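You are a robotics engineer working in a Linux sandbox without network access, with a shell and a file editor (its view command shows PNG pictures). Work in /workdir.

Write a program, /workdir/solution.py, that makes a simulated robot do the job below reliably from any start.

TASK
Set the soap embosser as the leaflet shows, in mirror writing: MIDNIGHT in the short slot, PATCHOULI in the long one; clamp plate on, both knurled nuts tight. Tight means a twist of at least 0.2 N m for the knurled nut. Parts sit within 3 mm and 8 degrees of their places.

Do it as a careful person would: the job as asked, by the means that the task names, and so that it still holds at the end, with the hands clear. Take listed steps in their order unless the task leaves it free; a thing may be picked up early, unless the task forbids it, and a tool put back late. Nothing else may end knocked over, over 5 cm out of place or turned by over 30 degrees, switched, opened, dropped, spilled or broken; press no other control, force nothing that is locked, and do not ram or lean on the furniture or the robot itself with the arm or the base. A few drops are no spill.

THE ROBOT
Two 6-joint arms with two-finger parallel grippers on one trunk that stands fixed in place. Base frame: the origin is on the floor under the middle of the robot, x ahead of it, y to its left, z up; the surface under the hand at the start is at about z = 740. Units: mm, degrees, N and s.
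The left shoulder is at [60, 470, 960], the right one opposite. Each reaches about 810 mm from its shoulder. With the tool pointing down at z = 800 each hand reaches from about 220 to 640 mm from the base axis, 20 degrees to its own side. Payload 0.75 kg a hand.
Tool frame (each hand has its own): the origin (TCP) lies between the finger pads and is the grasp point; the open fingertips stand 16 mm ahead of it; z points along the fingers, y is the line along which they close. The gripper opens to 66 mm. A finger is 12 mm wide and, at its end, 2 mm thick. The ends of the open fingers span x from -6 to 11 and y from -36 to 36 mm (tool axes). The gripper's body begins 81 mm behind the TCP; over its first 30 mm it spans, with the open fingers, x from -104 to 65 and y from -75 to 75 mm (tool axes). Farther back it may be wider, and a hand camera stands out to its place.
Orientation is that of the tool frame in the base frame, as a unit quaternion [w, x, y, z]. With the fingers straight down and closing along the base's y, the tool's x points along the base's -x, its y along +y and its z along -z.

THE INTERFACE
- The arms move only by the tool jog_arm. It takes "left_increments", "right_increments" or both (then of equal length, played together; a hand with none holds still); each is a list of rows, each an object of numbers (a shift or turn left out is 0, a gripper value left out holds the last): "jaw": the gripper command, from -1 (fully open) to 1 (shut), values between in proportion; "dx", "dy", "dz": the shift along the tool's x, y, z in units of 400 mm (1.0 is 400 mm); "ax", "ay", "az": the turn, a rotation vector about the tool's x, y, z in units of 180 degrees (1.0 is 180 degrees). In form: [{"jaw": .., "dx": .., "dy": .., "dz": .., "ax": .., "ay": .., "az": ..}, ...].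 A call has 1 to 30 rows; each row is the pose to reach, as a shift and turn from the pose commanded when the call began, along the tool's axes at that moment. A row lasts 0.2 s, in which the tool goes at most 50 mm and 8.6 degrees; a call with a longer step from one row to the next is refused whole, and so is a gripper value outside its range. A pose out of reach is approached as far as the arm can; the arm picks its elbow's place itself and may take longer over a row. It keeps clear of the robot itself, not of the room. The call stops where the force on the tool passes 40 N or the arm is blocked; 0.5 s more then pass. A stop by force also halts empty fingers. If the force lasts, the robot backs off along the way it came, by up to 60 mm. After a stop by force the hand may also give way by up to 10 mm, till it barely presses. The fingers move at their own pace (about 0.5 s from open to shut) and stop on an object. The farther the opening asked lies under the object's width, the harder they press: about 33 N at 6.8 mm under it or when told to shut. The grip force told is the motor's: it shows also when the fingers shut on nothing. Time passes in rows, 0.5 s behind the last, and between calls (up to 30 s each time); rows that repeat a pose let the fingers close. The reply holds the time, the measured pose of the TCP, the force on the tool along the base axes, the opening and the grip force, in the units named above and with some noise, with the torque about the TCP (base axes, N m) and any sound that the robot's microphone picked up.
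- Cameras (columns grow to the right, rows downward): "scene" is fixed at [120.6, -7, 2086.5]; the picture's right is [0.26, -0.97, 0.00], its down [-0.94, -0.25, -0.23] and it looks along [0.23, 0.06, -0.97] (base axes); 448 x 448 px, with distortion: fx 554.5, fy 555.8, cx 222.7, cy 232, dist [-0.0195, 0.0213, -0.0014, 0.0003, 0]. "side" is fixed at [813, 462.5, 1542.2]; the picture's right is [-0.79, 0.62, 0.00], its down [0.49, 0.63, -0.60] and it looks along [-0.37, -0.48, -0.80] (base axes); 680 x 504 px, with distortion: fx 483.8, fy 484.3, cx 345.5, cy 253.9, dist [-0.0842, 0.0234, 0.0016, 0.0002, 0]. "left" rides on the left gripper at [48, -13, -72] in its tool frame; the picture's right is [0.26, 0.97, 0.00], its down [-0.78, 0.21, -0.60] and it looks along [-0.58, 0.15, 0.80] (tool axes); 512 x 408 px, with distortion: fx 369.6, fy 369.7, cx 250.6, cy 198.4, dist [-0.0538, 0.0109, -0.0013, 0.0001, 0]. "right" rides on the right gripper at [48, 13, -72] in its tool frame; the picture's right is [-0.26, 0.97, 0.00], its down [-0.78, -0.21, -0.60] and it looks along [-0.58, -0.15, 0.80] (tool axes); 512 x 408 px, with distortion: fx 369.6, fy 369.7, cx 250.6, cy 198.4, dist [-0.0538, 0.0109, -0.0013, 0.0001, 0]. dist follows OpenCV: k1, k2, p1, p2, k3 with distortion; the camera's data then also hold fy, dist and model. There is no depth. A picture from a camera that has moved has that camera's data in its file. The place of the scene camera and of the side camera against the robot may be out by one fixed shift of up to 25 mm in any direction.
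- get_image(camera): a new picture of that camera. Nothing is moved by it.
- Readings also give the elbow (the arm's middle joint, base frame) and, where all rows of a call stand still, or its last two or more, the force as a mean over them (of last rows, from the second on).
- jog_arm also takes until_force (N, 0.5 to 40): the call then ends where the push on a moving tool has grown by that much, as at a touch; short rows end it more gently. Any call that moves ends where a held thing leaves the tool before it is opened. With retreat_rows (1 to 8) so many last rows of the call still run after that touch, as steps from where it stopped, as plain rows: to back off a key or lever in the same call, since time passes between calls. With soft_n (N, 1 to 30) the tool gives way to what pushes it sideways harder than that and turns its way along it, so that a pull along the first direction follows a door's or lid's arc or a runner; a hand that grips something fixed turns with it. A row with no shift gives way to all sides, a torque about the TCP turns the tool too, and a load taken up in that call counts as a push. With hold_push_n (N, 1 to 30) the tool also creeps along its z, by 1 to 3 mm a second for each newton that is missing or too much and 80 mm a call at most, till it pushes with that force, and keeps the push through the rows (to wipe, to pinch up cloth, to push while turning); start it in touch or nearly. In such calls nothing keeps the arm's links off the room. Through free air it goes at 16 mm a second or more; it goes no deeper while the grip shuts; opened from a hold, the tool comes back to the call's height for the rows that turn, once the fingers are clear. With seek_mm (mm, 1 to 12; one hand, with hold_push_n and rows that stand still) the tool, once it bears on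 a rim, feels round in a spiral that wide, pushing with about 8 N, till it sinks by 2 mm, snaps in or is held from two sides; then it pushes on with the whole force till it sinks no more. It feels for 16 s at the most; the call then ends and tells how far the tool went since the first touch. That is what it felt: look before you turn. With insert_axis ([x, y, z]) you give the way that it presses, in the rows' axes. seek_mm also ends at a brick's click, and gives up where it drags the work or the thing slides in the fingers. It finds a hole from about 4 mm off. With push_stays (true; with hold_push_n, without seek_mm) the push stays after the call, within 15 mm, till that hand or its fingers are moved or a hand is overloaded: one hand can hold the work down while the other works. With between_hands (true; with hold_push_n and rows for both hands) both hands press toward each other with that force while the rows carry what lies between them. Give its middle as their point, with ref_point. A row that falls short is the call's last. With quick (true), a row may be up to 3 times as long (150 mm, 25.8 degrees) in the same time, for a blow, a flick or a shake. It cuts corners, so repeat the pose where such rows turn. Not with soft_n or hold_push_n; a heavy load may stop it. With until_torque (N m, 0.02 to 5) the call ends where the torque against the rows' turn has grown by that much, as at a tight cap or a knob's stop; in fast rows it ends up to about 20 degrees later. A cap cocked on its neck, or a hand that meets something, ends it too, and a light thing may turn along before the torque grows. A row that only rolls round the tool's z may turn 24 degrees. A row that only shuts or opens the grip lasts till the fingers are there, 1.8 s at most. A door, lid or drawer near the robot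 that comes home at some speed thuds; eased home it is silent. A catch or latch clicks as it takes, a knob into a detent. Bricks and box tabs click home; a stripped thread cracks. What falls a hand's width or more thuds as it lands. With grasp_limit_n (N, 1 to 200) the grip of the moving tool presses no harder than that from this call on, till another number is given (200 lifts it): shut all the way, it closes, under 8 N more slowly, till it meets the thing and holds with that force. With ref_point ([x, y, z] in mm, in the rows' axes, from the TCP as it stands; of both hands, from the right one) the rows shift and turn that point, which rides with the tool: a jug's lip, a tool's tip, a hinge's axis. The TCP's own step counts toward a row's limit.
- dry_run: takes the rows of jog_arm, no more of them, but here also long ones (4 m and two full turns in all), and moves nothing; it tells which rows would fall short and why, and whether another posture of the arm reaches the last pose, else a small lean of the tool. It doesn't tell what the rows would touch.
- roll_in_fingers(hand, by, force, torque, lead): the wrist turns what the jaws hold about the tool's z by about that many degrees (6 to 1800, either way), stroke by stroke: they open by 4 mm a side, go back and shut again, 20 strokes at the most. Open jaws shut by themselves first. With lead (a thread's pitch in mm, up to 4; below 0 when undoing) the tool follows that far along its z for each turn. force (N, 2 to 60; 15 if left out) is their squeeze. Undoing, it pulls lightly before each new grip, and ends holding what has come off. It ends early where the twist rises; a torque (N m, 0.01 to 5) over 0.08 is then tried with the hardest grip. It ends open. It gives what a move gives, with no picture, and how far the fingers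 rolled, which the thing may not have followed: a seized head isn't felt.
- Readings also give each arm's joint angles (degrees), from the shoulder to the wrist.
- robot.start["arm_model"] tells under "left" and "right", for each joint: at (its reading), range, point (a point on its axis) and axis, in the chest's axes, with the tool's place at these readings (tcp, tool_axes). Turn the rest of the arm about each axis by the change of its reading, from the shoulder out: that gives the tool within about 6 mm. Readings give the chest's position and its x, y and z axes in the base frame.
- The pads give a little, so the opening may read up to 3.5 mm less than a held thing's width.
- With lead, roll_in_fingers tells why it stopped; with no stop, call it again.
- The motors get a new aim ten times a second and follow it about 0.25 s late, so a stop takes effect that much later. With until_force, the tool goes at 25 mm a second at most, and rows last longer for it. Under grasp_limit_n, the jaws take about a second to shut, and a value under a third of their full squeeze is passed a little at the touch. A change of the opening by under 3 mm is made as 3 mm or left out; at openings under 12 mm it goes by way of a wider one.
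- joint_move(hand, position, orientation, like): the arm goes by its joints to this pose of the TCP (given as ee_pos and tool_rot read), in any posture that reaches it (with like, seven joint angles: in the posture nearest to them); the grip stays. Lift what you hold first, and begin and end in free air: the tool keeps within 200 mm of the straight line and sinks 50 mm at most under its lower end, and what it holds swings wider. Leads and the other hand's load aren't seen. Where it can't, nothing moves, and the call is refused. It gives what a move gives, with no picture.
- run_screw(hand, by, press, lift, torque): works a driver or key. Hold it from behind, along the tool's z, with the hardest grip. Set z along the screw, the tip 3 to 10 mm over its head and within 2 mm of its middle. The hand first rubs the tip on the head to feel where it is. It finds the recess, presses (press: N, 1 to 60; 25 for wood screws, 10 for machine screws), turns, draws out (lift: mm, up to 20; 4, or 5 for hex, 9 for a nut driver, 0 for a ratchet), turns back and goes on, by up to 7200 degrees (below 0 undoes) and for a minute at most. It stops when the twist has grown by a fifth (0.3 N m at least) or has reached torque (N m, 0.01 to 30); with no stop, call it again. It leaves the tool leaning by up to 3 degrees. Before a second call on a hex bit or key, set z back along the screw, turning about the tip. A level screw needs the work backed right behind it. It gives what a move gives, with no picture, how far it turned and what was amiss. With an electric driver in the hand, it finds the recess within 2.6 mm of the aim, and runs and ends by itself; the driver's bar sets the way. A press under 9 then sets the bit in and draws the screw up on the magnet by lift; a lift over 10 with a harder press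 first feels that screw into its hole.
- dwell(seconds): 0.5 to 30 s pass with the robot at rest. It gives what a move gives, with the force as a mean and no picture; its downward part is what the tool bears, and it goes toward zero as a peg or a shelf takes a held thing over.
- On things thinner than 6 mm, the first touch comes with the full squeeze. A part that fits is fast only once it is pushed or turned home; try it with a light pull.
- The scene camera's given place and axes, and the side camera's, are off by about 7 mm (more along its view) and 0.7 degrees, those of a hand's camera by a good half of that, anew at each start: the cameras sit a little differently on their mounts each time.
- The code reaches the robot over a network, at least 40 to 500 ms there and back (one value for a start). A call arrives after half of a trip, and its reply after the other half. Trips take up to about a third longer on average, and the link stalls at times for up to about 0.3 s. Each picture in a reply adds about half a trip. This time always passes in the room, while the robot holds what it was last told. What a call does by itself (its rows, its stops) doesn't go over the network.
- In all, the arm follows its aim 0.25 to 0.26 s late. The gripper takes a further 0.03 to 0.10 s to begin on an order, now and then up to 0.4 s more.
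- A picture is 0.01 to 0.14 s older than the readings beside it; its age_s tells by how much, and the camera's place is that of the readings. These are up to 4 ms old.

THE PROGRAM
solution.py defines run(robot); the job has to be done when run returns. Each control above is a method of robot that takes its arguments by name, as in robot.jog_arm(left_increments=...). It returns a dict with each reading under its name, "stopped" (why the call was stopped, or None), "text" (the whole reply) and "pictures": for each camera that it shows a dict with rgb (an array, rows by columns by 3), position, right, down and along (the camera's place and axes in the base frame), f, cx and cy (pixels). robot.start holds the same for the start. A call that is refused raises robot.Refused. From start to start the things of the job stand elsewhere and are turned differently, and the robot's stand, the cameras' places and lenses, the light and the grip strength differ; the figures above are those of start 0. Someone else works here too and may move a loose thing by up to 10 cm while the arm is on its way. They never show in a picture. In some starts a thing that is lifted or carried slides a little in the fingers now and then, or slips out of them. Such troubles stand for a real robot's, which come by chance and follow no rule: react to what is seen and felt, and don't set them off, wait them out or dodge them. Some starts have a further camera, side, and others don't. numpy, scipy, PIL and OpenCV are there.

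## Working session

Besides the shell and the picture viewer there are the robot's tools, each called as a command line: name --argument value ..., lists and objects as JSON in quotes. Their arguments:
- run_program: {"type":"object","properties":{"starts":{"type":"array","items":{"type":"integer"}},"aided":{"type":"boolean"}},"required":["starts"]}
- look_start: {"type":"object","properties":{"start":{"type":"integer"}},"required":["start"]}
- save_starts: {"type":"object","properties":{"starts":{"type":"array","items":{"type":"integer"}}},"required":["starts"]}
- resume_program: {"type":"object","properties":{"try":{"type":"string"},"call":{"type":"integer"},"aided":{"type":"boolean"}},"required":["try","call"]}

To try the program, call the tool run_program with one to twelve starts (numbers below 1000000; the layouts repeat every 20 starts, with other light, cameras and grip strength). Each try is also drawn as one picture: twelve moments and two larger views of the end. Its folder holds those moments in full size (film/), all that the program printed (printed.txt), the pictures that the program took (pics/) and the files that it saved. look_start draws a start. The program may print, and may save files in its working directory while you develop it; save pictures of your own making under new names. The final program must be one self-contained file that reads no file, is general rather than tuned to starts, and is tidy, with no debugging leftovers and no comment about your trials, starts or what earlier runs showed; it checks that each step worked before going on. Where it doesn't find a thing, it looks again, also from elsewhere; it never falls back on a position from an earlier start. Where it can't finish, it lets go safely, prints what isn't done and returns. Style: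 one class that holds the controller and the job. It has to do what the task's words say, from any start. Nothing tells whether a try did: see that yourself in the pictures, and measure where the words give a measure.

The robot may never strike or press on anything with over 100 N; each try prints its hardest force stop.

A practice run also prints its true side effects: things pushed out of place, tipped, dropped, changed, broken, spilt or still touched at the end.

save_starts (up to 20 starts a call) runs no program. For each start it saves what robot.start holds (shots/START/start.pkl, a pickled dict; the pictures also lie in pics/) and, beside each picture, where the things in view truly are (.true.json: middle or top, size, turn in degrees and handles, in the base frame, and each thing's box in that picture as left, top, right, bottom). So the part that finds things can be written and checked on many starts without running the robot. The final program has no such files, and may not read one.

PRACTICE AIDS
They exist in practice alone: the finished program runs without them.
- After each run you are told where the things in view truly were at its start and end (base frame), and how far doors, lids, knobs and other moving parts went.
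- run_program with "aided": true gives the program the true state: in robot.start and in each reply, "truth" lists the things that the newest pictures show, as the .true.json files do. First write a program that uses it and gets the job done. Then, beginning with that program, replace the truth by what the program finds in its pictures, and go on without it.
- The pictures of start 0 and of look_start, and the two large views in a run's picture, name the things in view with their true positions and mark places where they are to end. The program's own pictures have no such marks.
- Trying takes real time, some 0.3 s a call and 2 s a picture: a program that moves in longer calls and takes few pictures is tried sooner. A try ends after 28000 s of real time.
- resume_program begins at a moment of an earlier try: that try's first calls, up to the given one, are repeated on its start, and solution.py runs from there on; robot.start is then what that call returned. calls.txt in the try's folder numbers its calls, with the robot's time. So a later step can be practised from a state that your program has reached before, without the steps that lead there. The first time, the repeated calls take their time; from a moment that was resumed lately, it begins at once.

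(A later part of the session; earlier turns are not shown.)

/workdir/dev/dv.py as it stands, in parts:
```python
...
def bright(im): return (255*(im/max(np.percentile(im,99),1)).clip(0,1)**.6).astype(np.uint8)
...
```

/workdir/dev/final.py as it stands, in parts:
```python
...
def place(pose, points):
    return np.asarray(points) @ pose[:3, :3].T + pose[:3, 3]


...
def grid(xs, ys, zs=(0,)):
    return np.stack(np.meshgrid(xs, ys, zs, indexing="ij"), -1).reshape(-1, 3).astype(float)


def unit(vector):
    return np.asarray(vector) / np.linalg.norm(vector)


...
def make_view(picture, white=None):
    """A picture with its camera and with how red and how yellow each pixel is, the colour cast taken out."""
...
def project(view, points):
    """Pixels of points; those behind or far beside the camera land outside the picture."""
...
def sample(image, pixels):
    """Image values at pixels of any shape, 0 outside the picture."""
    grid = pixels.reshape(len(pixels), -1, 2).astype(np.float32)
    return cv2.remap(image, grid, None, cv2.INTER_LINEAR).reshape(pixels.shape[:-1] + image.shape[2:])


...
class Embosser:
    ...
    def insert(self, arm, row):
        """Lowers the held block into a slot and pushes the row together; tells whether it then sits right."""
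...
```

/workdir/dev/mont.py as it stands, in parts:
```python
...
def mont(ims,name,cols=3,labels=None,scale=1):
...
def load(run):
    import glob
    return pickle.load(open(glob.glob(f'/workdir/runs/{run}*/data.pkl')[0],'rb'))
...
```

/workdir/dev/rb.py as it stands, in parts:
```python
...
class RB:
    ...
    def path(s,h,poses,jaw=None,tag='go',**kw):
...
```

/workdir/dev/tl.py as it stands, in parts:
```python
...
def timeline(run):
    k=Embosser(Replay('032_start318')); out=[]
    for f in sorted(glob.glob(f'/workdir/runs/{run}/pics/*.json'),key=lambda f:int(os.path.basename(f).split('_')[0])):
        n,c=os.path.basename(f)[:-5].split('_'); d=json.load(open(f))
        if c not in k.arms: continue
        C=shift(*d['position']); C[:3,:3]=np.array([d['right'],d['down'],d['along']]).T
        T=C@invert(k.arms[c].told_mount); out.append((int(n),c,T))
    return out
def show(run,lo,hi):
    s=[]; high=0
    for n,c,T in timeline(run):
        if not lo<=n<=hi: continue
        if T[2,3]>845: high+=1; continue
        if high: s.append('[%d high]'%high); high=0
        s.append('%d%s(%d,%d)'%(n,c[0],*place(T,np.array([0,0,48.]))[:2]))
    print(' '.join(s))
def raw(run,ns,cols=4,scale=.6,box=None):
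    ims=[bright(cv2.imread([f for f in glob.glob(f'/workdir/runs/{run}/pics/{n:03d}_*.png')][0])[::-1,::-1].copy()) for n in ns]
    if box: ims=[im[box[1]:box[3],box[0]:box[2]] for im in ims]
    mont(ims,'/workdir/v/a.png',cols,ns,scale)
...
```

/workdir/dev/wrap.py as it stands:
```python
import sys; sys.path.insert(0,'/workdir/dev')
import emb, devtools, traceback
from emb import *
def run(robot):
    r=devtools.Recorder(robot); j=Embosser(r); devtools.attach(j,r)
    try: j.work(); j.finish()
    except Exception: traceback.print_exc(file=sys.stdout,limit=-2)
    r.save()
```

run_program --starts '[410,411,412,413,414,415,416,417,418,419]'

```text
start 410: the program ran to its end; ended at 2173 s after 1315 calls; force stops 0; side effects: none; picture: runs/042_start410/film.png
truly, at the start (base frame, mm): clamp plate middle [342.0, 6.0, 762.0], turned -90.0 degrees; letter m block middle [348.0, -194.0, 762.0], turned 89.0 degrees; letter i block middle [474.0, 211.0, 762.0], turned 116.0 degrees; letter d block middle [396.0, 27.0, 762.0], turned 25.0 degrees; letter n block middle [541.0, -251.0, 754.0], turned 154.0 degrees; letter i block middle [331.0, 160.0, 762.0], turned -114.0 degrees; letter g block middle [257.0, 250.0, 747.0], turned 17.0 degrees; letter h block middle [536.0, 136.0, 754.0], turned -88.0 degrees; letter t block middle [514.0, 101.0, 762.0], turned 170.0 degrees; letter p block middle [541.0, -114.0, 754.0], turned 89.0 degrees; letter a block middle [537.0, 205.0, 754.0], turned 14.0 degrees; letter t block middle [442.0, -205.0, 762.0], turned -71.0 degrees; letter c block middle [347.0, 261.0, 762.0], turned -107.0 degrees; letter h block middle [539.0, -18.0, 754.0], turned 166.0 degrees; letter o block middle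 [446.0, -287.0, 754.0], turned 95.0 degrees; letter u block middle [287.0, -223.0, 762.0], turned -131.0 degrees
truly, at the end (base frame, mm): clamp plate middle [452.0, 8.0, 764.0], turned -90.0 degrees; letter m block middle [469.0, -42.0, 770.0], turned -90.0 degrees; letter i block middle [469.0, -28.0, 770.0], turned 90.0 degrees; letter d block middle [469.0, -15.0, 770.0], turned -90.0 degrees; letter n block middle [469.0, -1.0, 770.0], turned 90.0 degrees; letter i block middle [469.0, 13.0, 770.0], turned -89.0 degrees; letter g block middle [468.0, 27.0, 770.0], turned -89.0 degrees; letter h block middle [436.0, 7.0, 770.0], turned -90.0 degrees; letter t block middle [468.0, 55.0, 770.0], turned -90.0 degrees; letter p block middle [436.0, -50.0, 770.0], turned -90.0 degrees; letter a block middle [437.0, -35.0, 770.0], turned -90.0 degrees; letter t block middle [437.0, -22.0, 770.0], turned -90.0 degrees; letter c block middle [437.0, -7.0, 770.0], turned -90.0 degrees; letter h block middle [468.0, 41.0, 770.0], turned 91.0 degrees; letter o block middle [436.0, 21.0, 770.0], turned -90.0 degrees; letter u block middle [436.0, 35.0, 770.0], turned -90.0 degrees
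The embosser is set, the left nut with 0.28 N m and the right nut with 0.28 N m.

start 411: the program ran to its end; ended at 2605 s after 1418 calls; force stops 0; side effects: none; picture: runs/042_start411/film.png
truly, at the start (base frame, mm): clamp plate middle [442.0, 56.0, 762.0], turned -90.0 degrees; letter m block middle [356.0, -153.0, 747.0], turned -126.0 degrees; letter i block middle [394.0, 240.0, 762.0], turned -34.0 degrees; letter d block middle [607.0, 272.0, 762.0], turned 127.0 degrees; letter n block middle [642.0, 113.0, 747.0], turned 10.0 degrees; letter i block middle [429.0, 254.0, 762.0], turned 155.0 degrees; letter g block middle [482.0, 258.0, 762.0], turned -67.0 degrees; letter h block middle [611.0, 166.0, 762.0], turned 81.0 degrees; letter t block middle [363.0, 161.0, 754.0], turned 152.0 degrees; letter p block middle [620.0, -104.0, 762.0], turned 80.0 degrees; letter a block middle [597.0, 200.0, 762.0], turned 68.0 degrees; letter t block middle [614.0, 73.0, 762.0], turned 98.0 degrees; letter c block middle [437.0, 213.0, 762.0], turned -178.0 degrees; letter h block middle [416.0, 321.0, 762.0], turned 7.0 degrees; letter o block middle [620.0, 41.0, 762.0], turned -100.0 degrees; letter u block middle [439.0, -128.0, 762.0], turned 91.0 degrees
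truly, at the end (base frame, mm): clamp plate middle [552.0, 56.0, 764.0], turned -90.0 degrees; letter m block middle [568.0, 6.0, 770.0], turned -90.0 degrees; letter i block middle [568.0, 20.0, 770.0], turned 90.0 degrees; letter d block middle [568.0, 34.0, 770.0], turned -90.0 degrees; letter n block middle [568.0, 47.0, 770.0], turned 90.0 degrees; letter i block middle [568.0, 61.0, 770.0], turned 90.0 degrees; letter g block middle [568.0, 75.0, 770.0], turned -90.0 degrees; letter h block middle [569.0, 89.0, 770.0], turned -90.0 degrees; letter t block middle [536.0, 27.0, 770.0], turned -90.0 degrees; letter p block middle [537.0, -1.0, 770.0], turned -90.0 degrees; letter a block middle [536.0, 13.0, 770.0], turned -90.0 degrees; letter t block middle [569.0, 103.0, 770.0], turned -90.0 degrees; letter c block middle [536.0, 41.0, 770.0], turned -90.0 degrees; letter h block middle [536.0, 55.0, 770.0], turned -90.0 degrees; letter o block middle [537.0, 68.0, 770.0], turned 90.0 degrees; letter u block middle [537.0, 82.0, 770.0], turned -90.0 degrees
The embosser is set, the left nut with 0.34 N m and the right nut with 0.36 N m.

start 412: the program ran to its end; ended at 3011 s after 1652 calls; force stops 0; side effects: none; picture: runs/042_start412/film.png
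truly, at the start (base frame, mm): clamp plate middle [392.0, 6.0, 762.0], turned -90.0 degrees; letter m block middle [467.0, -191.0, 762.0], turned 101.0 degrees; letter i block middle [560.0, 134.0, 762.0], turned 172.0 degrees; letter d block middle [298.0, -36.0, 747.0], turned 8.0 degrees; letter n block middle [349.0, -137.0, 762.0], turned -2.0 degrees; letter i block middle [401.0, -141.0, 762.0], turned 117.0 degrees; letter g block middle [432.0, 167.0, 762.0], turned -123.0 degrees; letter h block middle [565.0, -27.0, 762.0], turned 70.0 degrees; letter t block middle [561.0, -183.0, 762.0], turned -98.0 degrees; letter p block middle [303.0, -56.0, 747.0], turned 160.0 degrees; letter a block middle [492.0, 171.0, 762.0], turned 57.0 degrees; letter t block middle [455.0, -149.0, 762.0], turned 178.0 degrees; letter c block middle [314.0, 188.0, 754.0], turned 17.0 degrees; letter h block middle [594.0, 211.0, 754.0], turned -73.0 degrees; letter o block middle [606.0, -60.0, 747.0], turned 81.0 degrees; letter u block middle [572.0, 26.0, 762.0], turned -121.0 degrees
truly, at the end (base frame, mm): clamp plate middle [504.0, 8.0, 764.0], turned -91.0 degrees; letter m block middle [520.0, -42.0, 770.0], turned -90.0 degrees; letter i block middle [520.0, 13.0, 770.0], turned 90.0 degrees; letter d block middle [520.0, -15.0, 770.0], turned -90.0 degrees; letter n block middle [520.0, -1.0, 770.0], turned -90.0 degrees; letter i block middle [520.0, -28.0, 770.0], turned 90.0 degrees; letter g block middle [520.0, 27.0, 770.0], turned -90.0 degrees; letter h block middle [520.0, 41.0, 770.0], turned 89.0 degrees; letter t block middle [488.0, -21.0, 770.0], turned -90.0 degrees; letter p block middle [488.0, -49.0, 770.0], turned -91.0 degrees; letter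 a block middle [488.0, -35.0, 770.0], turned -90.0 degrees; letter t block middle [520.0, 55.0, 770.0], turned -90.0 degrees; letter c block middle [488.0, -7.0, 770.0], turned -90.0 degrees; letter h block middle [488.0, 7.0, 770.0], turned -90.0 degrees; letter o block middle [488.0, 21.0, 770.0], turned -90.0 degrees; letter u block middle [488.0, 35.0, 770.0], turned -90.0 degrees
Trouble with letter 3 of MIDNIGHT: the fingers did not close on it.
Trouble with letter 3 of MIDNIGHT: the fingers did not close on it.
Trouble with letter 3 of MIDNIGHT: the fingers did not close on it.
Trouble with letter 3 of MIDNIGHT: it is not in the fingers as it should be.
Trouble with putting on the right nut: it slipped out of the fingers.
The embosser is set, the left nut with 0.28 N m and the right nut with 0.30 N m.

start 413: the program ran to its end; ended at 2510 s after 1513 calls; force stops 0; side effects: none; picture: runs/042_start413/film.png
truly, at the start (base frame, mm): clamp plate middle [392.0, 6.0, 762.0], turned -90.0 degrees; letter m block middle [562.0, -193.0, 762.0], turned -96.0 degrees; letter i block middle [387.0, 283.0, 762.0], turned 92.0 degrees; letter d block middle [590.0, 166.0, 754.0], turned -179.0 degrees; letter n block middle [566.0, -16.0, 762.0], turned 109.0 degrees; letter i block middle [315.0, 101.0, 754.0], turned 71.0 degrees; letter g block middle [540.0, 208.0, 762.0], turned 66.0 degrees; letter h block middle [594.0, 211.0, 754.0], turned 158.0 degrees; letter t block middle [315.0, -215.0, 754.0], turned 24.0 degrees; letter p block middle [466.0, -265.0, 762.0], turned -135.0 degrees; letter a block middle [377.0, 197.0, 762.0], turned 157.0 degrees; letter t block middle [580.0, -296.0, 747.0], turned -76.0 degrees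; letter c block middle [563.0, 36.0, 762.0], turned 173.0 degrees; letter h block middle [345.0, 280.0, 762.0], turned -81.0 degrees; letter o block middle [296.0, 0.0, 748.0], turned 75.0 degrees; letter u block middle [550.0, -226.0, 762.0], turned -108.0 degrees
truly, at the end (base frame, mm): clamp plate middle [500.0, 8.0, 764.0], turned -90.0 degrees; letter m block middle [517.0, -40.0, 770.0], turned -90.0 degrees; letter i block middle [484.0, 64.0, 770.0], turned -90.0 degrees; letter d block middle [517.0, -12.0, 770.0], turned -90.0 degrees; letter n block middle [517.0, 2.0, 770.0], turned 90.0 degrees; letter i block middle [516.0, 16.0, 770.0], turned 90.0 degrees; letter g block middle [516.0, 30.0, 770.0], turned -90.0 degrees; letter h block middle [517.0, 43.0, 770.0], turned 90.0 degrees; letter t block middle [517.0, 57.0, 770.0], turned -90.0 degrees; letter p block middle [485.0, -47.0, 770.0], turned -90.0 degrees; letter a block middle [485.0, -33.0, 770.0], turned -90.0 degrees; letter t block middle [485.0, -19.0, 770.0], turned -90.0 degrees; letter c block middle [485.0, -5.0, 770.0], turned -90.0 degrees; letter h block middle [484.0, 9.0, 770.0], turned 90.0 degrees; letter o block middle [485.0, 23.0, 770.0], turned 90.0 degrees; letter u block middle [484.0, 37.0, 770.0], turned -90.0 degrees
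Trouble with putting on the left nut: it is not where it should be.
The embosser is set, the left nut with 0.28 N m and the right nut with 0.26 N m.

start 414: the program ran to its end; ended at 2588 s after 1281 calls; force stops 0; side effects: none; picture: runs/042_start414/film.png
truly, at the start (base frame, mm): clamp plate middle [342.0, 6.0, 762.0], turned -90.0 degrees; letter m block middle [541.0, -153.0, 754.0], turned -152.0 degrees; letter i block middle [550.0, -32.0, 747.0], turned 19.0 degrees; letter d block middle [266.0, -62.0, 754.0], turned 147.0 degrees; letter n block middle [473.0, -141.0, 762.0], turned -161.0 degrees; letter i block middle [520.0, 260.0, 762.0], turned -80.0 degrees; letter g block middle [248.0, 160.0, 747.0], turned -166.0 degrees; letter h block middle [258.0, 136.0, 748.0], turned -86.0 degrees; letter t block middle [399.0, -138.0, 762.0], turned -52.0 degrees; letter p block middle [314.0, -216.0, 762.0], turned 63.0 degrees; letter a block middle [296.0, 255.0, 762.0], turned -10.0 degrees; letter t block middle [344.0, -265.0, 762.0], turned 174.0 degrees; letter c block middle [323.0, 145.0, 762.0], turned -162.0 degrees; letter h block middle [397.0, 20.0, 762.0], turned 89.0 degrees; letter o block middle [546.0, -235.0, 747.0], turned -38.0 degrees; letter u block middle [564.0, -108.0, 748.0], turned -87.0 degrees
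truly, at the end (base frame, mm): clamp plate middle [454.0, 8.0, 764.0], turned -90.0 degrees; letter m block middle [469.0, -41.0, 770.0], turned -90.0 degrees; letter i block middle [437.0, 63.0, 770.0], turned 90.0 degrees; letter d block middle [469.0, -13.0, 770.0], turned -90.0 degrees; letter n block middle [469.0, 1.0, 770.0], turned -90.0 degrees; letter i block middle [469.0, 15.0, 770.0], turned 90.0 degrees; letter g block middle [469.0, 29.0, 770.0], turned -90.0 degrees; letter h block middle [438.0, 8.0, 770.0], turned 90.0 degrees; letter t block middle [469.0, 57.0, 770.0], turned -90.0 degrees; letter p block middle [437.0, -48.0, 770.0], turned -90.0 degrees; letter a block middle [437.0, -34.0, 770.0], turned -90.0 degrees; letter t block middle [437.0, -20.0, 770.0], turned -90.0 degrees; letter c block middle [437.0, -6.0, 770.0], turned -90.0 degrees; letter h block middle [469.0, 43.0, 770.0], turned 90.0 degrees; letter o block middle [437.0, 22.0, 770.0], turned 90.0 degrees; letter u block middle [437.0, 36.0, 770.0], turned -90.0 degrees
The embosser is set, the left nut with 0.37 N m and the right nut with 0.40 N m.

start 415: the program ran to its end; ended at 2572 s after 1463 calls; force stops 0; side effects: none; picture: runs/042_start415/film.png
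truly, at the start (base frame, mm): clamp plate middle [342.0, 156.0, 762.0], turned -90.0 degrees; letter m block middle [301.0, -84.0, 762.0], turned 142.0 degrees; letter i block middle [410.0, 307.0, 762.0], turned 104.0 degrees; letter d block middle [286.0, 365.0, 762.0], turned -116.0 degrees; letter n block middle [476.0, -112.0, 762.0], turned 166.0 degrees; letter i block middle [298.0, 297.0, 762.0], turned -9.0 degrees; letter g block middle [252.0, 240.0, 748.0], turned -90.0 degrees; letter h block middle [540.0, 430.0, 754.0], turned 117.0 degrees; letter t block middle [475.0, 4.0, 762.0], turned 101.0 degrees; letter p block middle [247.0, 10.0, 747.0], turned 18.0 degrees; letter a block middle [363.0, 319.0, 762.0], turned -23.0 degrees; letter t block middle [563.0, 23.0, 747.0], turned -3.0 degrees; letter c block middle [553.0, 86.0, 747.0], turned 38.0 degrees; letter h block middle [515.0, 121.0, 762.0], turned -125.0 degrees; letter o block middle [508.0, 222.0, 762.0], turned -92.0 degrees; letter u block middle [355.0, -83.0, 762.0], turned -16.0 degrees
truly, at the end (base frame, mm): clamp plate middle [452.0, 156.0, 764.0], turned -89.0 degrees; letter m block middle [468.0, 107.0, 770.0], turned -89.0 degrees; letter i block middle [468.0, 121.0, 770.0], turned 91.0 degrees; letter d block middle [467.0, 135.0, 770.0], turned -89.0 degrees; letter n block middle [468.0, 149.0, 770.0], turned -90.0 degrees; letter i block middle [467.0, 163.0, 770.0], turned 91.0 degrees; letter g block middle [467.0, 177.0, 770.0], turned -89.0 degrees; letter h block middle [435.0, 155.0, 770.0], turned 91.0 degrees; letter t block middle [467.0, 205.0, 770.0], turned -89.0 degrees; letter p block middle [436.0, 99.0, 770.0], turned -89.0 degrees; letter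 a block middle [436.0, 114.0, 770.0], turned -89.0 degrees; letter t block middle [436.0, 127.0, 770.0], turned -89.0 degrees; letter c block middle [436.0, 141.0, 770.0], turned -89.0 degrees; letter h block middle [467.0, 191.0, 770.0], turned 91.0 degrees; letter o block middle [435.0, 169.0, 770.0], turned -89.0 degrees; letter u block middle [435.0, 183.0, 770.0], turned -89.0 degrees
Trouble with the clamp plate: it slipped out of the fingers.
The embosser is set, the left nut with 0.34 N m and the right nut with 0.40 N m.

start 416: the program ran to its end; ended at 2296 s after 1338 calls; force stops 0; side effects: none; picture: runs/042_start416/film.png
truly, at the start (base frame, mm): clamp plate middle [342.0, 156.0, 762.0], turned -90.0 degrees; letter m block middle [522.0, 38.0, 762.0], turned 75.0 degrees; letter i block middle [248.0, 165.0, 747.0], turned 23.0 degrees; letter d block middle [519.0, 242.0, 762.0], turned -75.0 degrees; letter n block middle [505.0, -110.0, 762.0], turned -66.0 degrees; letter i block middle [546.0, 310.0, 754.0], turned -79.0 degrees; letter g block middle [268.0, 333.0, 754.0], turned 116.0 degrees; letter h block middle [466.0, 342.0, 762.0], turned 99.0 degrees; letter t block middle [497.0, -80.0, 762.0], turned -81.0 degrees; letter p block middle [265.0, 39.0, 754.0], turned -70.0 degrees; letter a block middle [354.0, 430.0, 762.0], turned 125.0 degrees; letter t block middle [538.0, -2.0, 754.0], turned -149.0 degrees; letter c block middle [540.0, 146.0, 754.0], turned 158.0 degrees; letter h block middle [246.0, 283.0, 748.0], turned 17.0 degrees; letter o block middle [255.0, 117.0, 747.0], turned 128.0 degrees; letter u block middle [323.0, -8.0, 762.0], turned -147.0 degrees
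truly, at the end (base frame, mm): clamp plate middle [450.0, 156.0, 764.0], turned -89.0 degrees; letter m block middle [467.0, 107.0, 770.0], turned -89.0 degrees; letter i block middle [434.0, 212.0, 770.0], turned 91.0 degrees; letter d block middle [467.0, 135.0, 770.0], turned -89.0 degrees; letter n block middle [467.0, 149.0, 770.0], turned -89.0 degrees; letter i block middle [467.0, 121.0, 770.0], turned -89.0 degrees; letter g block middle [466.0, 177.0, 770.0], turned -89.0 degrees; letter h block middle [466.0, 191.0, 770.0], turned -89.0 degrees; letter t block middle [435.0, 128.0, 770.0], turned -89.0 degrees; letter p block middle [435.0, 100.0, 770.0], turned -89.0 degrees; letter a block middle [435.0, 114.0, 770.0], turned -89.0 degrees; letter t block middle [466.0, 205.0, 770.0], turned -89.0 degrees; letter c block middle [435.0, 141.0, 770.0], turned -89.0 degrees; letter h block middle [435.0, 155.0, 770.0], turned -89.0 degrees; letter o block middle [434.0, 169.0, 770.0], turned -89.0 degrees; letter u block middle [434.0, 183.0, 770.0], turned -89.0 degrees
The embosser is set, the left nut with 0.30 N m and the right nut with 0.32 N m.

start 417: the program ran to its end; ended at 2147 s after 1261 calls; force stops 0; side effects: none; picture: runs/042_start417/film.png
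truly, at the start (base frame, mm): clamp plate middle [392.0, 106.0, 762.0], turned -90.0 degrees; letter m block middle [562.0, 26.0, 762.0], turned -82.0 degrees; letter i block middle [446.0, -8.0, 762.0], turned 168.0 degrees; letter d block middle [593.0, 84.0, 754.0], turned 176.0 degrees; letter n block middle [567.0, -187.0, 754.0], turned 71.0 degrees; letter i block middle [373.0, 382.0, 762.0], turned -24.0 degrees; letter g block middle [335.0, 358.0, 762.0], turned 33.0 degrees; letter h block middle [588.0, 244.0, 754.0], turned -45.0 degrees; letter t block middle [317.0, 122.0, 754.0], turned -69.0 degrees; letter p block middle [528.0, -90.0, 762.0], turned 158.0 degrees; letter a block middle [446.0, 269.0, 762.0], turned -129.0 degrees; letter t block middle [430.0, -193.0, 754.0], turned -152.0 degrees; letter c block middle [594.0, 194.0, 754.0], turned 82.0 degrees; letter h block middle [367.0, 260.0, 762.0], turned 151.0 degrees; letter o block middle [317.0, -145.0, 754.0], turned -161.0 degrees; letter u block middle [593.0, -80.0, 754.0], turned -16.0 degrees
truly, at the end (base frame, mm): clamp plate middle [502.0, 105.0, 764.0], turned -88.0 degrees; letter m block middle [520.0, 58.0, 770.0], turned -88.0 degrees; letter i block middle [519.0, 72.0, 770.0], turned 92.0 degrees; letter d block middle [519.0, 85.0, 770.0], turned -88.0 degrees; letter n block middle [518.0, 99.0, 770.0], turned 92.0 degrees; letter i block middle [518.0, 113.0, 770.0], turned -88.0 degrees; letter g block middle [517.0, 127.0, 770.0], turned -88.0 degrees; letter h block middle [486.0, 105.0, 770.0], turned -88.0 degrees; letter t block middle [517.0, 155.0, 770.0], turned -88.0 degrees; letter p block middle [488.0, 49.0, 770.0], turned -88.0 degrees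; letter a block middle [487.0, 63.0, 770.0], turned -88.0 degrees; letter t block middle [487.0, 77.0, 770.0], turned -88.0 degrees; letter c block middle [487.0, 91.0, 770.0], turned -88.0 degrees; letter h block middle [517.0, 141.0, 770.0], turned 92.0 degrees; letter o block middle [486.0, 119.0, 770.0], turned -88.0 degrees; letter u block middle [485.0, 133.0, 770.0], turned -88.0 degrees
The embosser is set, the left nut with 0.41 N m and the right nut with 0.33 N m.

start 418: the program ran to its end; ended at 2338 s after 1415 calls; force stops 0; side effects: none; picture: runs/042_start418/film.png
truly, at the start (base frame, mm): clamp plate middle [392.0, 6.0, 762.0], turned -90.0 degrees; letter m block middle [446.0, -23.0, 762.0], turned 172.0 degrees; letter i block middle [593.0, 171.0, 754.0], turned -144.0 degrees; letter d block middle [606.0, 218.0, 748.0], turned 62.0 degrees; letter n block middle [297.0, -165.0, 747.0], turned -41.0 degrees; letter i block middle [339.0, 261.0, 762.0], turned -31.0 degrees; letter g block middle [343.0, 194.0, 762.0], turned -85.0 degrees; letter h block middle [560.0, -61.0, 762.0], turned -30.0 degrees; letter t block middle [300.0, -9.0, 747.0], turned -179.0 degrees; letter p block middle [570.0, 24.0, 762.0], turned -41.0 degrees; letter a block middle [440.0, 151.0, 762.0], turned 2.0 degrees; letter t block middle [421.0, -163.0, 762.0], turned -2.0 degrees; letter c block middle [495.0, 183.0, 762.0], turned -72.0 degrees; letter h block middle [591.0, 246.0, 747.0], turned -164.0 degrees; letter o block middle [563.0, -110.0, 762.0], turned -104.0 degrees; letter u block middle [503.0, -156.0, 762.0], turned -146.0 degrees
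truly, at the end (base frame, mm): clamp plate middle [501.0, 5.0, 764.0], turned -91.0 degrees; letter m block middle [516.0, -44.0, 770.0], turned -91.0 degrees; letter i block middle [518.0, 11.0, 770.0], turned 89.0 degrees; letter d block middle [517.0, -16.0, 770.0], turned -91.0 degrees; letter n block middle [518.0, -3.0, 770.0], turned -91.0 degrees; letter i block middle [487.0, 60.0, 770.0], turned -91.0 degrees; letter g block middle [518.0, 25.0, 770.0], turned -91.0 degrees; letter h block middle [519.0, 39.0, 770.0], turned -91.0 degrees; letter t block middle [485.0, -23.0, 770.0], turned -91.0 degrees; letter p block middle [484.0, -51.0, 770.0], turned -92.0 degrees; letter a block middle [485.0, -37.0, 770.0], turned -91.0 degrees; letter t block middle [519.0, 53.0, 770.0], turned -92.0 degrees; letter c block middle [485.0, -9.0, 770.0], turned -91.0 degrees; letter h block middle [486.0, 5.0, 770.0], turned 89.0 degrees; letter o block middle [486.0, 18.0, 770.0], turned 89.0 degrees; letter u block middle [486.0, 32.0, 770.0], turned -91.0 degrees
The embosser is set, the left nut with 0.40 N m and the right nut with 0.43 N m.

start 419: the program ran to its end; ended at 2666 s after 1389 calls; force stops 0; side effects: none; picture: runs/042_start419/film.png
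truly, at the start (base frame, mm): clamp plate middle [392.0, 56.0, 762.0], turned -90.0 degrees; letter m block middle [477.0, -188.0, 762.0], turned 143.0 degrees; letter i block middle [319.0, 210.0, 754.0], turned 151.0 degrees; letter d block middle [506.0, 236.0, 762.0], turned 80.0 degrees; letter n block middle [535.0, -243.0, 747.0], turned 96.0 degrees; letter i block middle [450.0, 272.0, 762.0], turned -96.0 degrees; letter g block middle [381.0, 231.0, 762.0], turned 100.0 degrees; letter h block middle [601.0, 129.0, 749.0], turned 75.0 degrees; letter t block middle [557.0, 62.0, 762.0], turned -148.0 degrees; letter p block middle [403.0, -209.0, 762.0], turned 80.0 degrees; letter a block middle [592.0, 222.0, 754.0], turned -161.0 degrees; letter t block middle [299.0, -71.0, 747.0], turned -150.0 degrees; letter c block middle [535.0, 205.0, 762.0], turned 91.0 degrees; letter h block middle [592.0, 309.0, 754.0], turned 144.0 degrees; letter o block middle [338.0, 53.0, 762.0], turned -180.0 degrees; letter u block middle [592.0, -45.0, 754.0], turned -83.0 degrees
truly, at the end (base frame, mm): clamp plate middle [502.0, 55.0, 764.0], turned -89.0 degrees; letter m block middle [518.0, 6.0, 770.0], turned -90.0 degrees; letter i block middle [518.0, 20.0, 770.0], turned 90.0 degrees; letter d block middle [518.0, 34.0, 770.0], turned -90.0 degrees; letter n block middle [518.0, 48.0, 770.0], turned 90.0 degrees; letter i block middle [518.0, 62.0, 770.0], turned -90.0 degrees; letter g block middle [518.0, 76.0, 770.0], turned -90.0 degrees; letter h block middle [486.0, 55.0, 770.0], turned -90.0 degrees; letter t block middle [518.0, 104.0, 770.0], turned -89.0 degrees; letter p block middle [486.0, 0.0, 770.0], turned -90.0 degrees; letter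 a block middle [487.0, 14.0, 770.0], turned -90.0 degrees; letter t block middle [486.0, 27.0, 770.0], turned -90.0 degrees; letter c block middle [486.0, 41.0, 770.0], turned -90.0 degrees; letter h block middle [518.0, 90.0, 770.0], turned 90.0 degrees; letter o block middle [486.0, 69.0, 770.0], turned 90.0 degrees; letter u block middle [486.0, 83.0, 770.0], turned -90.0 degrees
The embosser is set, the left nut with 0.32 N m and the right nut with 0.29 N m.
```

```bash
cd /workdir; ls runs/042_start410/film | tail -5; cat > t.py <<'E'
import sys; sys.path.insert(0,'/workdir/dev')
from tl import *
P={410:(452,8),411:(552,56),412:(504,8),413:(500,8),414:(454,8),415:(452,156),416:(450,156),417:(502,105),418:(501,5),419:(502,55)}
rows=[]
for s,(x,y) in P.items():
    run=f'042_start{s}'; TL=timeline(run); ims=[]
    # the latest picture that shows most of the words, flattened at the letters' height
    g=grid(np.arange(x+40,x-40,-.3),np.arange(y+85,y-85,-.3),[784]).reshape(267,-1,3); best=None
    for n,c,T in TL[-260:]:
        f=f'runs/{run}/pics/{n:03d}_{c}.png'; d=json.load(open(f[:-4]+'.json')); d['rgb']=np.zeros((408,512,3),np.uint8)
        if n<TL[-1][0]-520: continue
        v=make_view(d,np.zeros(2)); px=project(v,g[::20,::20]); ins=((px>0)&(px<[512,408])).all(-1).mean()
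        ray=unit(v.camera[:3,3]-[x,y,784]); sc=ins*ray[2]
        if best is None or sc>best[0]: best=(sc,f,n)
    last=[[t for t in TL if t[1]==c][-1] for c in ('left','right')]
    ims=[bright(cv2.imread(best[1])[::-1,::-1].copy())]+[bright(cv2.imread(f'runs/{run}/pics/{n:03d}_{c}.png')[::-1,::-1].copy()) for n,c,_ in last]
    rows+=ims[1:]
mont(rows,'/workdir/v/a.png',4,[s for s in P for _ in (0,1)],.62)
E
python3 t.py
```

```text
07_944s.png
08_1165s.png
09_1439s.png
10_1770s.png
11_2173s.png
```

View /workdir/v/a.png

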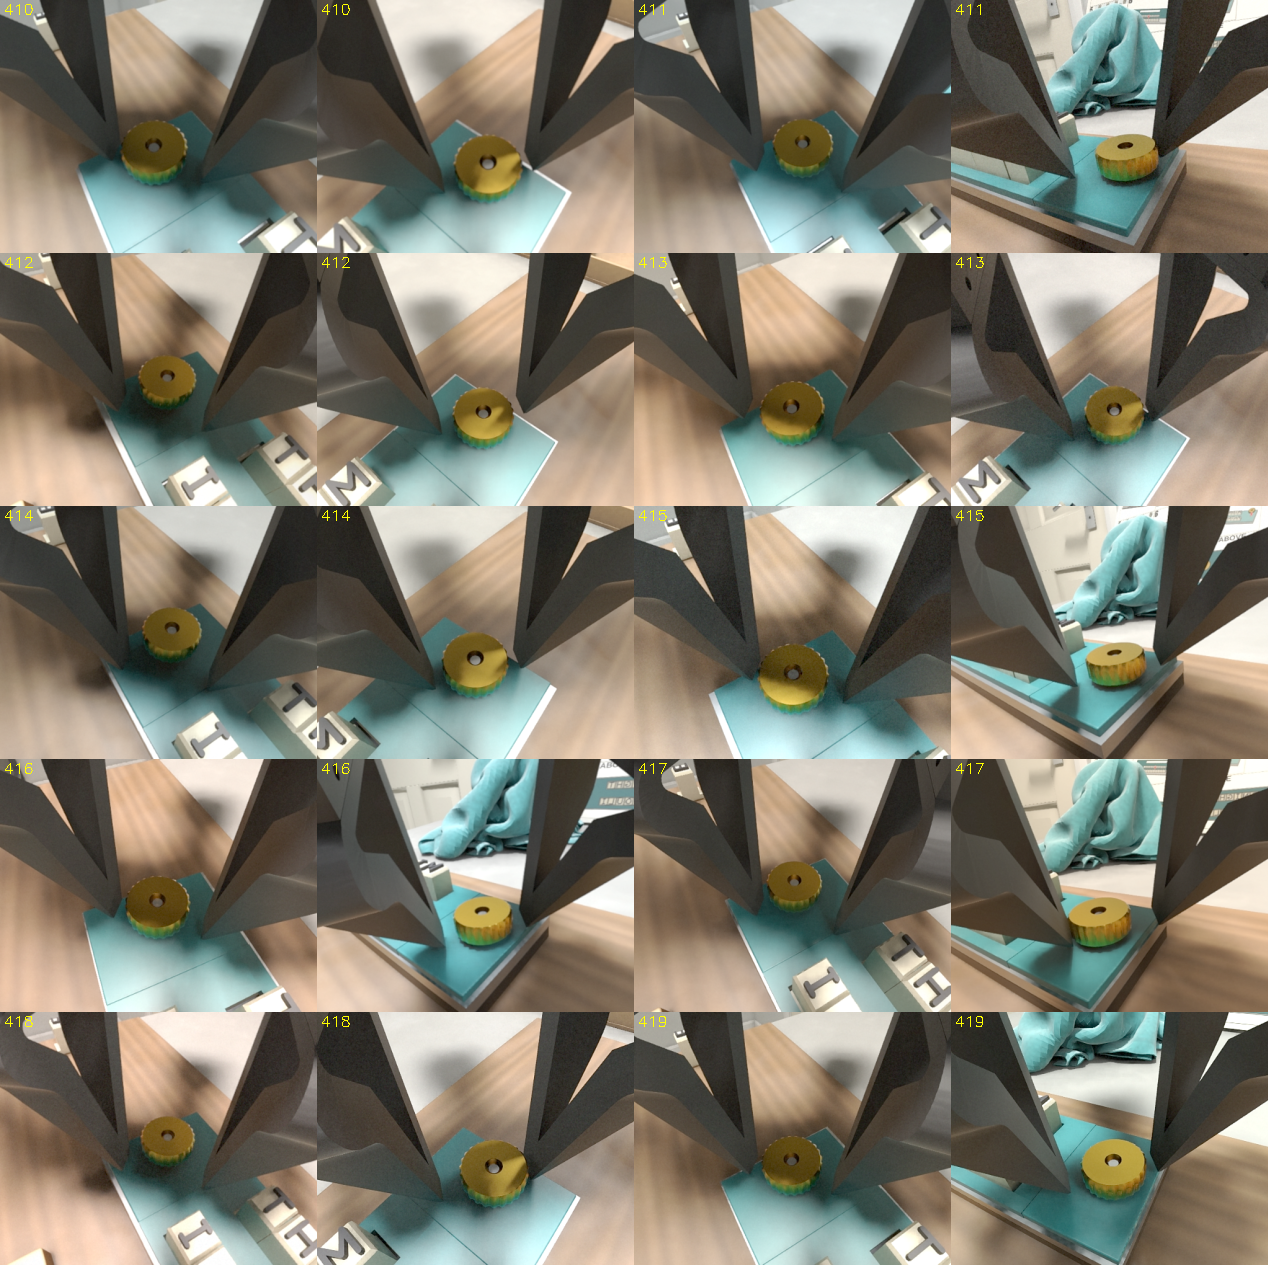

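```bash
cd /workdir; cat > dev/words.py <<'E'
import sys; sys.path.insert(0,'/workdir/dev')
from tl import *
def words(prefix,P):
    "the end of both words, flattened at the letters' height, from the late pictures that show most of them"
    out=[];tags=[]
    for s,(x,y) in P.items():
        run=f'{prefix}_start{s}'; TL=timeline(run); cands=[]
        g=grid(np.arange(x+38,x-38,-.4),np.arange(y+80,y-80,-.4),[784]).reshape(190,-1,3)
        for n,c,T in TL:
            f=f'runs/{run}/pics/{n:03d}_{c}.png'
            if n<TL[-1][0]*.55 or np.hypot(T[0,3]-x,T[1,3]-y)>200: continue
            d=json.load(open(f[:-4]+'.json')); d['rgb']=cv2.imread(f)[...,::-1]
            v=make_view(d,np.zeros(2)); px=project(v,g); im=sample(v.image,px)
            core=im[35:155,30:370]; lit=(core.mean(2)>75).mean()
            mid=im[88:102].reshape(-1,3).mean(0); teal=mid[1]>mid[0]*1.15
            cands.append((lit*unit(v.camera[:3,3]-[x,y,784])[2]**.5+teal*.5,n,im))
        _,n,im=max(cands,key=lambda c:c[0]); out.append(bright(np.uint8(im[...,::-1]))); tags.append(f'{s}:{n}')
    mont(out,'/workdir/v/a.png',3,tags,1)
if __name__=='__main__':
    words('042',{410:(452,8),411:(552,56),412:(504,8),413:(500,8),414:(454,8),415:(452,156),416:(450,156),417:(502,105),418:(501,5),419:(502,55)})
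E
OMP_NUM_THREADS=1 python3 dev/words.py
```

```text
(no output)
```

View /workdir/v/a.png

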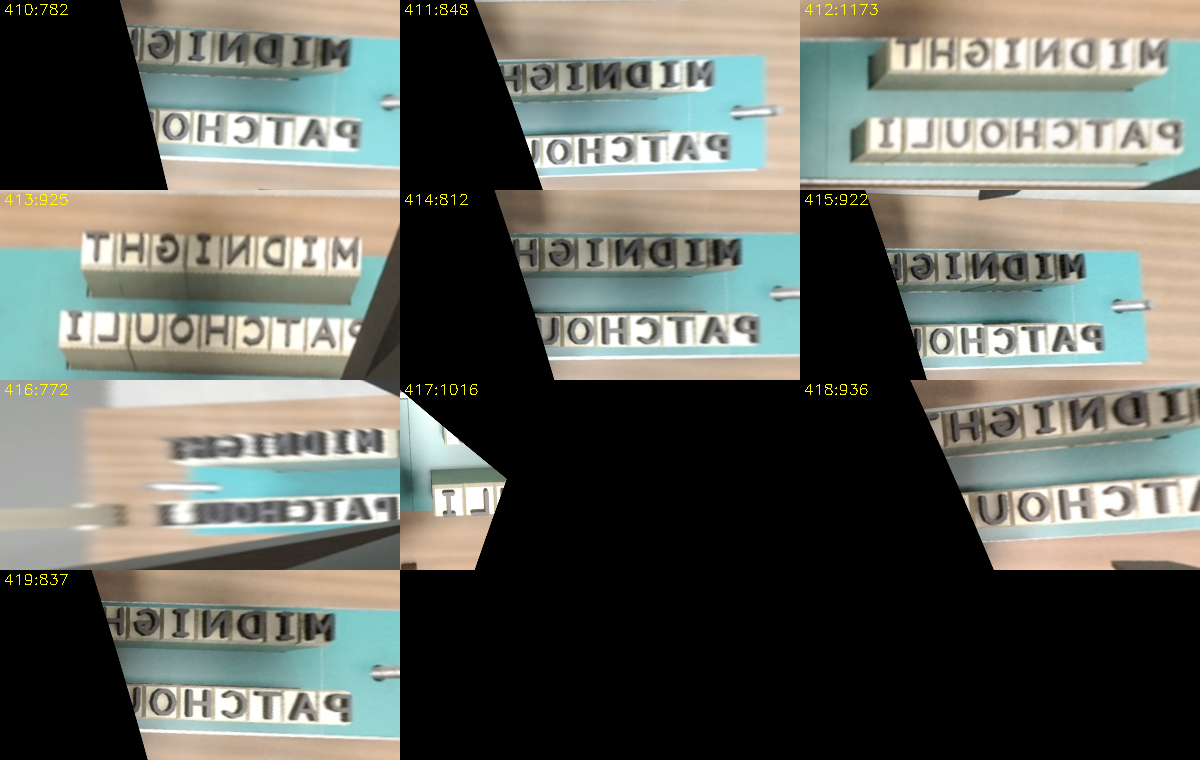

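```bash
cd /workdir; sed -i 's/core=im\[35:155,30:370\]/core=im[110:160,35:130]/; s/teal\*.5/teal*.25/; s/out.append(bright(np.uint8(im\[...,::-1\])))/out.append(bright(np.uint8(im[:,:240,::-1])))/; s#a.png.,3,tags#a.png'"'"',5,tags#' dev/words.py; OMP_NUM_THREADS=1 python3 dev/words.py
```

```text
(no output)
```

View /workdir/v/a.png

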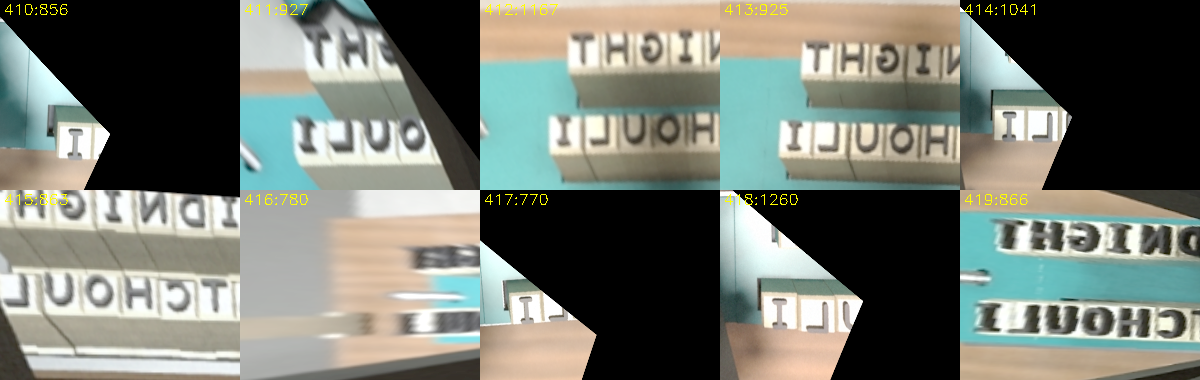

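```bash
cd /workdir; cat > t.py <<'E'
import sys; sys.path.insert(0,'/workdir/dev')
from tl import *
ims=[];tags=[]
for s,(x,y) in {410:(452,8),415:(452,156),416:(450,156)}.items():
    run=f'042_start{s}'; TL=timeline(run)
    # the looks after the releases over the last two places of the long slot
    c=[(n,T) for n,c,T in TL if c=='left' and abs(place(T,np.array([0,0,48.]))[0]-(x-16))<12 and 35<place(T,np.array([0,0,48.]))[1]-y<78 and T[2,3]<830]
    n=c[-1][0]; ims.append(bright(cv2.imread(f'runs/{run}/pics/{n:03d}_left.png')[::-1,::-1].copy())[100:,60:440]); tags.append(f'{s}:{n}')
mont(ims,'/workdir/v/a.png',3,tags,1)
E
python3 t.py
```

```text
(no output)
```

View /workdir/v/a.png

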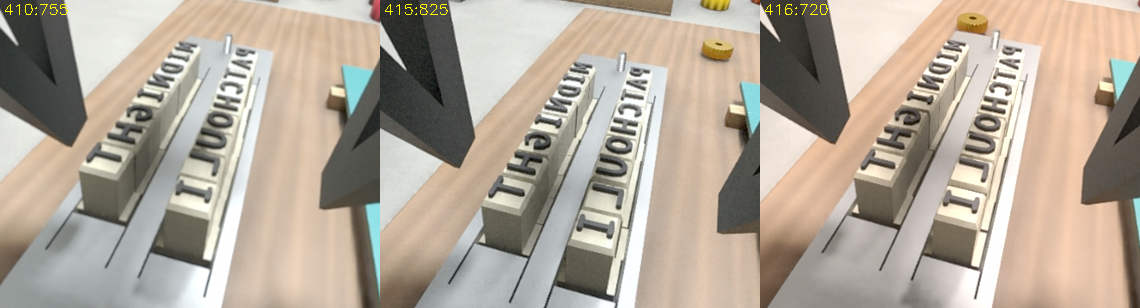

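```bash
cd /workdir; python3 -c "
import sys; sys.path.insert(0,'dev')
from tl import *
show('042_start412',100,520)" | cut -c1-1500
```

```text
[2 high] 107r(442,-112) 109r(454,-142) 113l(477,155) 115l(445,87) 119r(466,-198) 125r(466,-200) 128r(446,-6) 136r(449,-7) 140l(448,-12) 147l(464,-15) 150l(518,-44) 156l(518,-46) 160l(518,-35) 162l(398,-158) 168l(408,-165) 170l(522,-24) 177l(519,-27) 184l(518,-46) 188l(516,-33) 192r(615,-37) 197r(627,-31) 201r(431,-187) 208r(423,-173) 211r(393,-155) 216r(382,-144) 218r(443,64) 225r(441,50) 228l(473,54) 231l(417,1) 235r(303,-65) [24 high] 299r(439,-111) 301r(455,-144) 303r(436,-68) 305r(452,-101) 307r(477,-64) 309r(489,-99) 313l(296,-68) [23 high] 372r(536,-154) 374r(506,-148) 377r(303,-57) [23 high] 437r(296,-44) 442r(299,-34) 450r(296,-46) [24 high] 506r(435,-129) 508r(450,-145) 511r(529,-127) 513r(457,-145) 515r(480,-112) 517r(494,-145) 520l(292,-45)
```

```bash
cd /workdir; python3 -c "
import sys; sys.path.insert(0,'dev')
from tl import *
raw('042_start412',[235,313,377,437,442,450,520,528],4,.85,(70,90,440,408))" 2>&1 | tail -1;  python3 -c "
import sys; sys.path.insert(0,'dev')
from tl import *
show('042_start412',519,640)" | cut -c1-500
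```

```text
IndexError: list index out of range
520l(292,-45) 525l(296,-44) 527l(370,177) 533l(369,178) 536l(374,176) 541l(381,160) 543l(362,162) 549l(371,174) 551l(371,170) 557l(365,161) 559l(514,-27) 571l(517,-28) 582l(518,-38) 586l(517,-25) 589r(357,-149) 596r(355,-147) 598r(362,-162) 604r(364,-163) 607l(356,-167) 612l(366,-176) 614l(524,-16) 623l(518,-25) 627l(519,-14) 629l(569,125) 637l(577,126) 639l(517,-2)
```

```bash
cd /workdir; python3 -c "
import sys; sys.path.insert(0,'dev')
from tl import *
raw('042_start412',[235,313,377,437,442,450,520,525],4,.85,(70,90,440,408))" 2>&1 | tail -1
```

```text
(no output)
```

View /workdir/v/a.png

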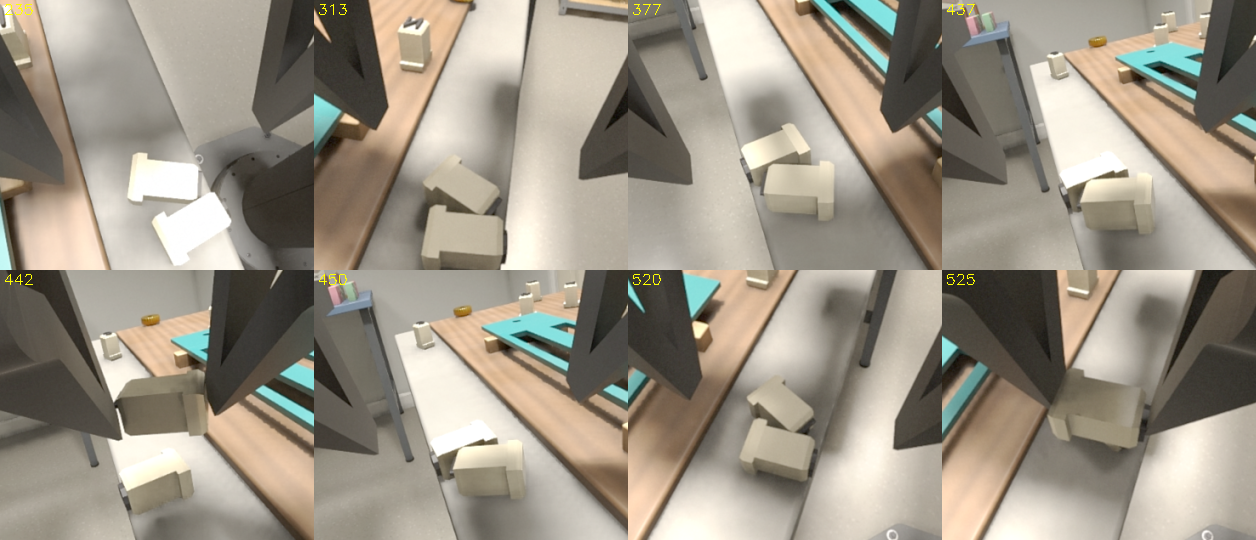

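```bash
cd /workdir; cat runs/*/notes.txt | awk '$2=="grip" && $3>25.5 && $3<34 {print $3}' | sort -n | uniq -c | tr '\n' ';' | tr -s ' '; echo; ls -d runs/*start12 runs/*start?12 runs/*start32; grep -l "did not close\|not in the fingers" runs/0[234]*/printed.txt | tr '\n' ' '
```

```text
 2 25.80; 1 26.00; 1 26.20; 2 28.00; 10 28.10; 2 28.20; 2 28.30;
runs/016_start12
runs/031_start312
runs/042_start412
runs/023_start17/printed.txt runs/023_start2/printed.txt runs/024_start26/printed.txt runs/024_start27/printed.txt runs/024_start29/printed.txt runs/024_start31/printed.txt runs/024_start33/printed.txt runs/024_start35/printed.txt runs/029_start202/printed.txt runs/029_start204/printed.txt runs/031_start312/printed.txt runs/031_start318/printed.txt runs/035_start400/printed.txt runs/035_start408/printed.txt runs/042_start412/printed.txt ls: cannot access 'runs/*start32': No such file or directory
```

```bash
cd /workdir; cp dev/wrap.py solution.py; df -h /workdir | tail -1
```

```text
/dev/vda        252G   12G   70G  14% /
```

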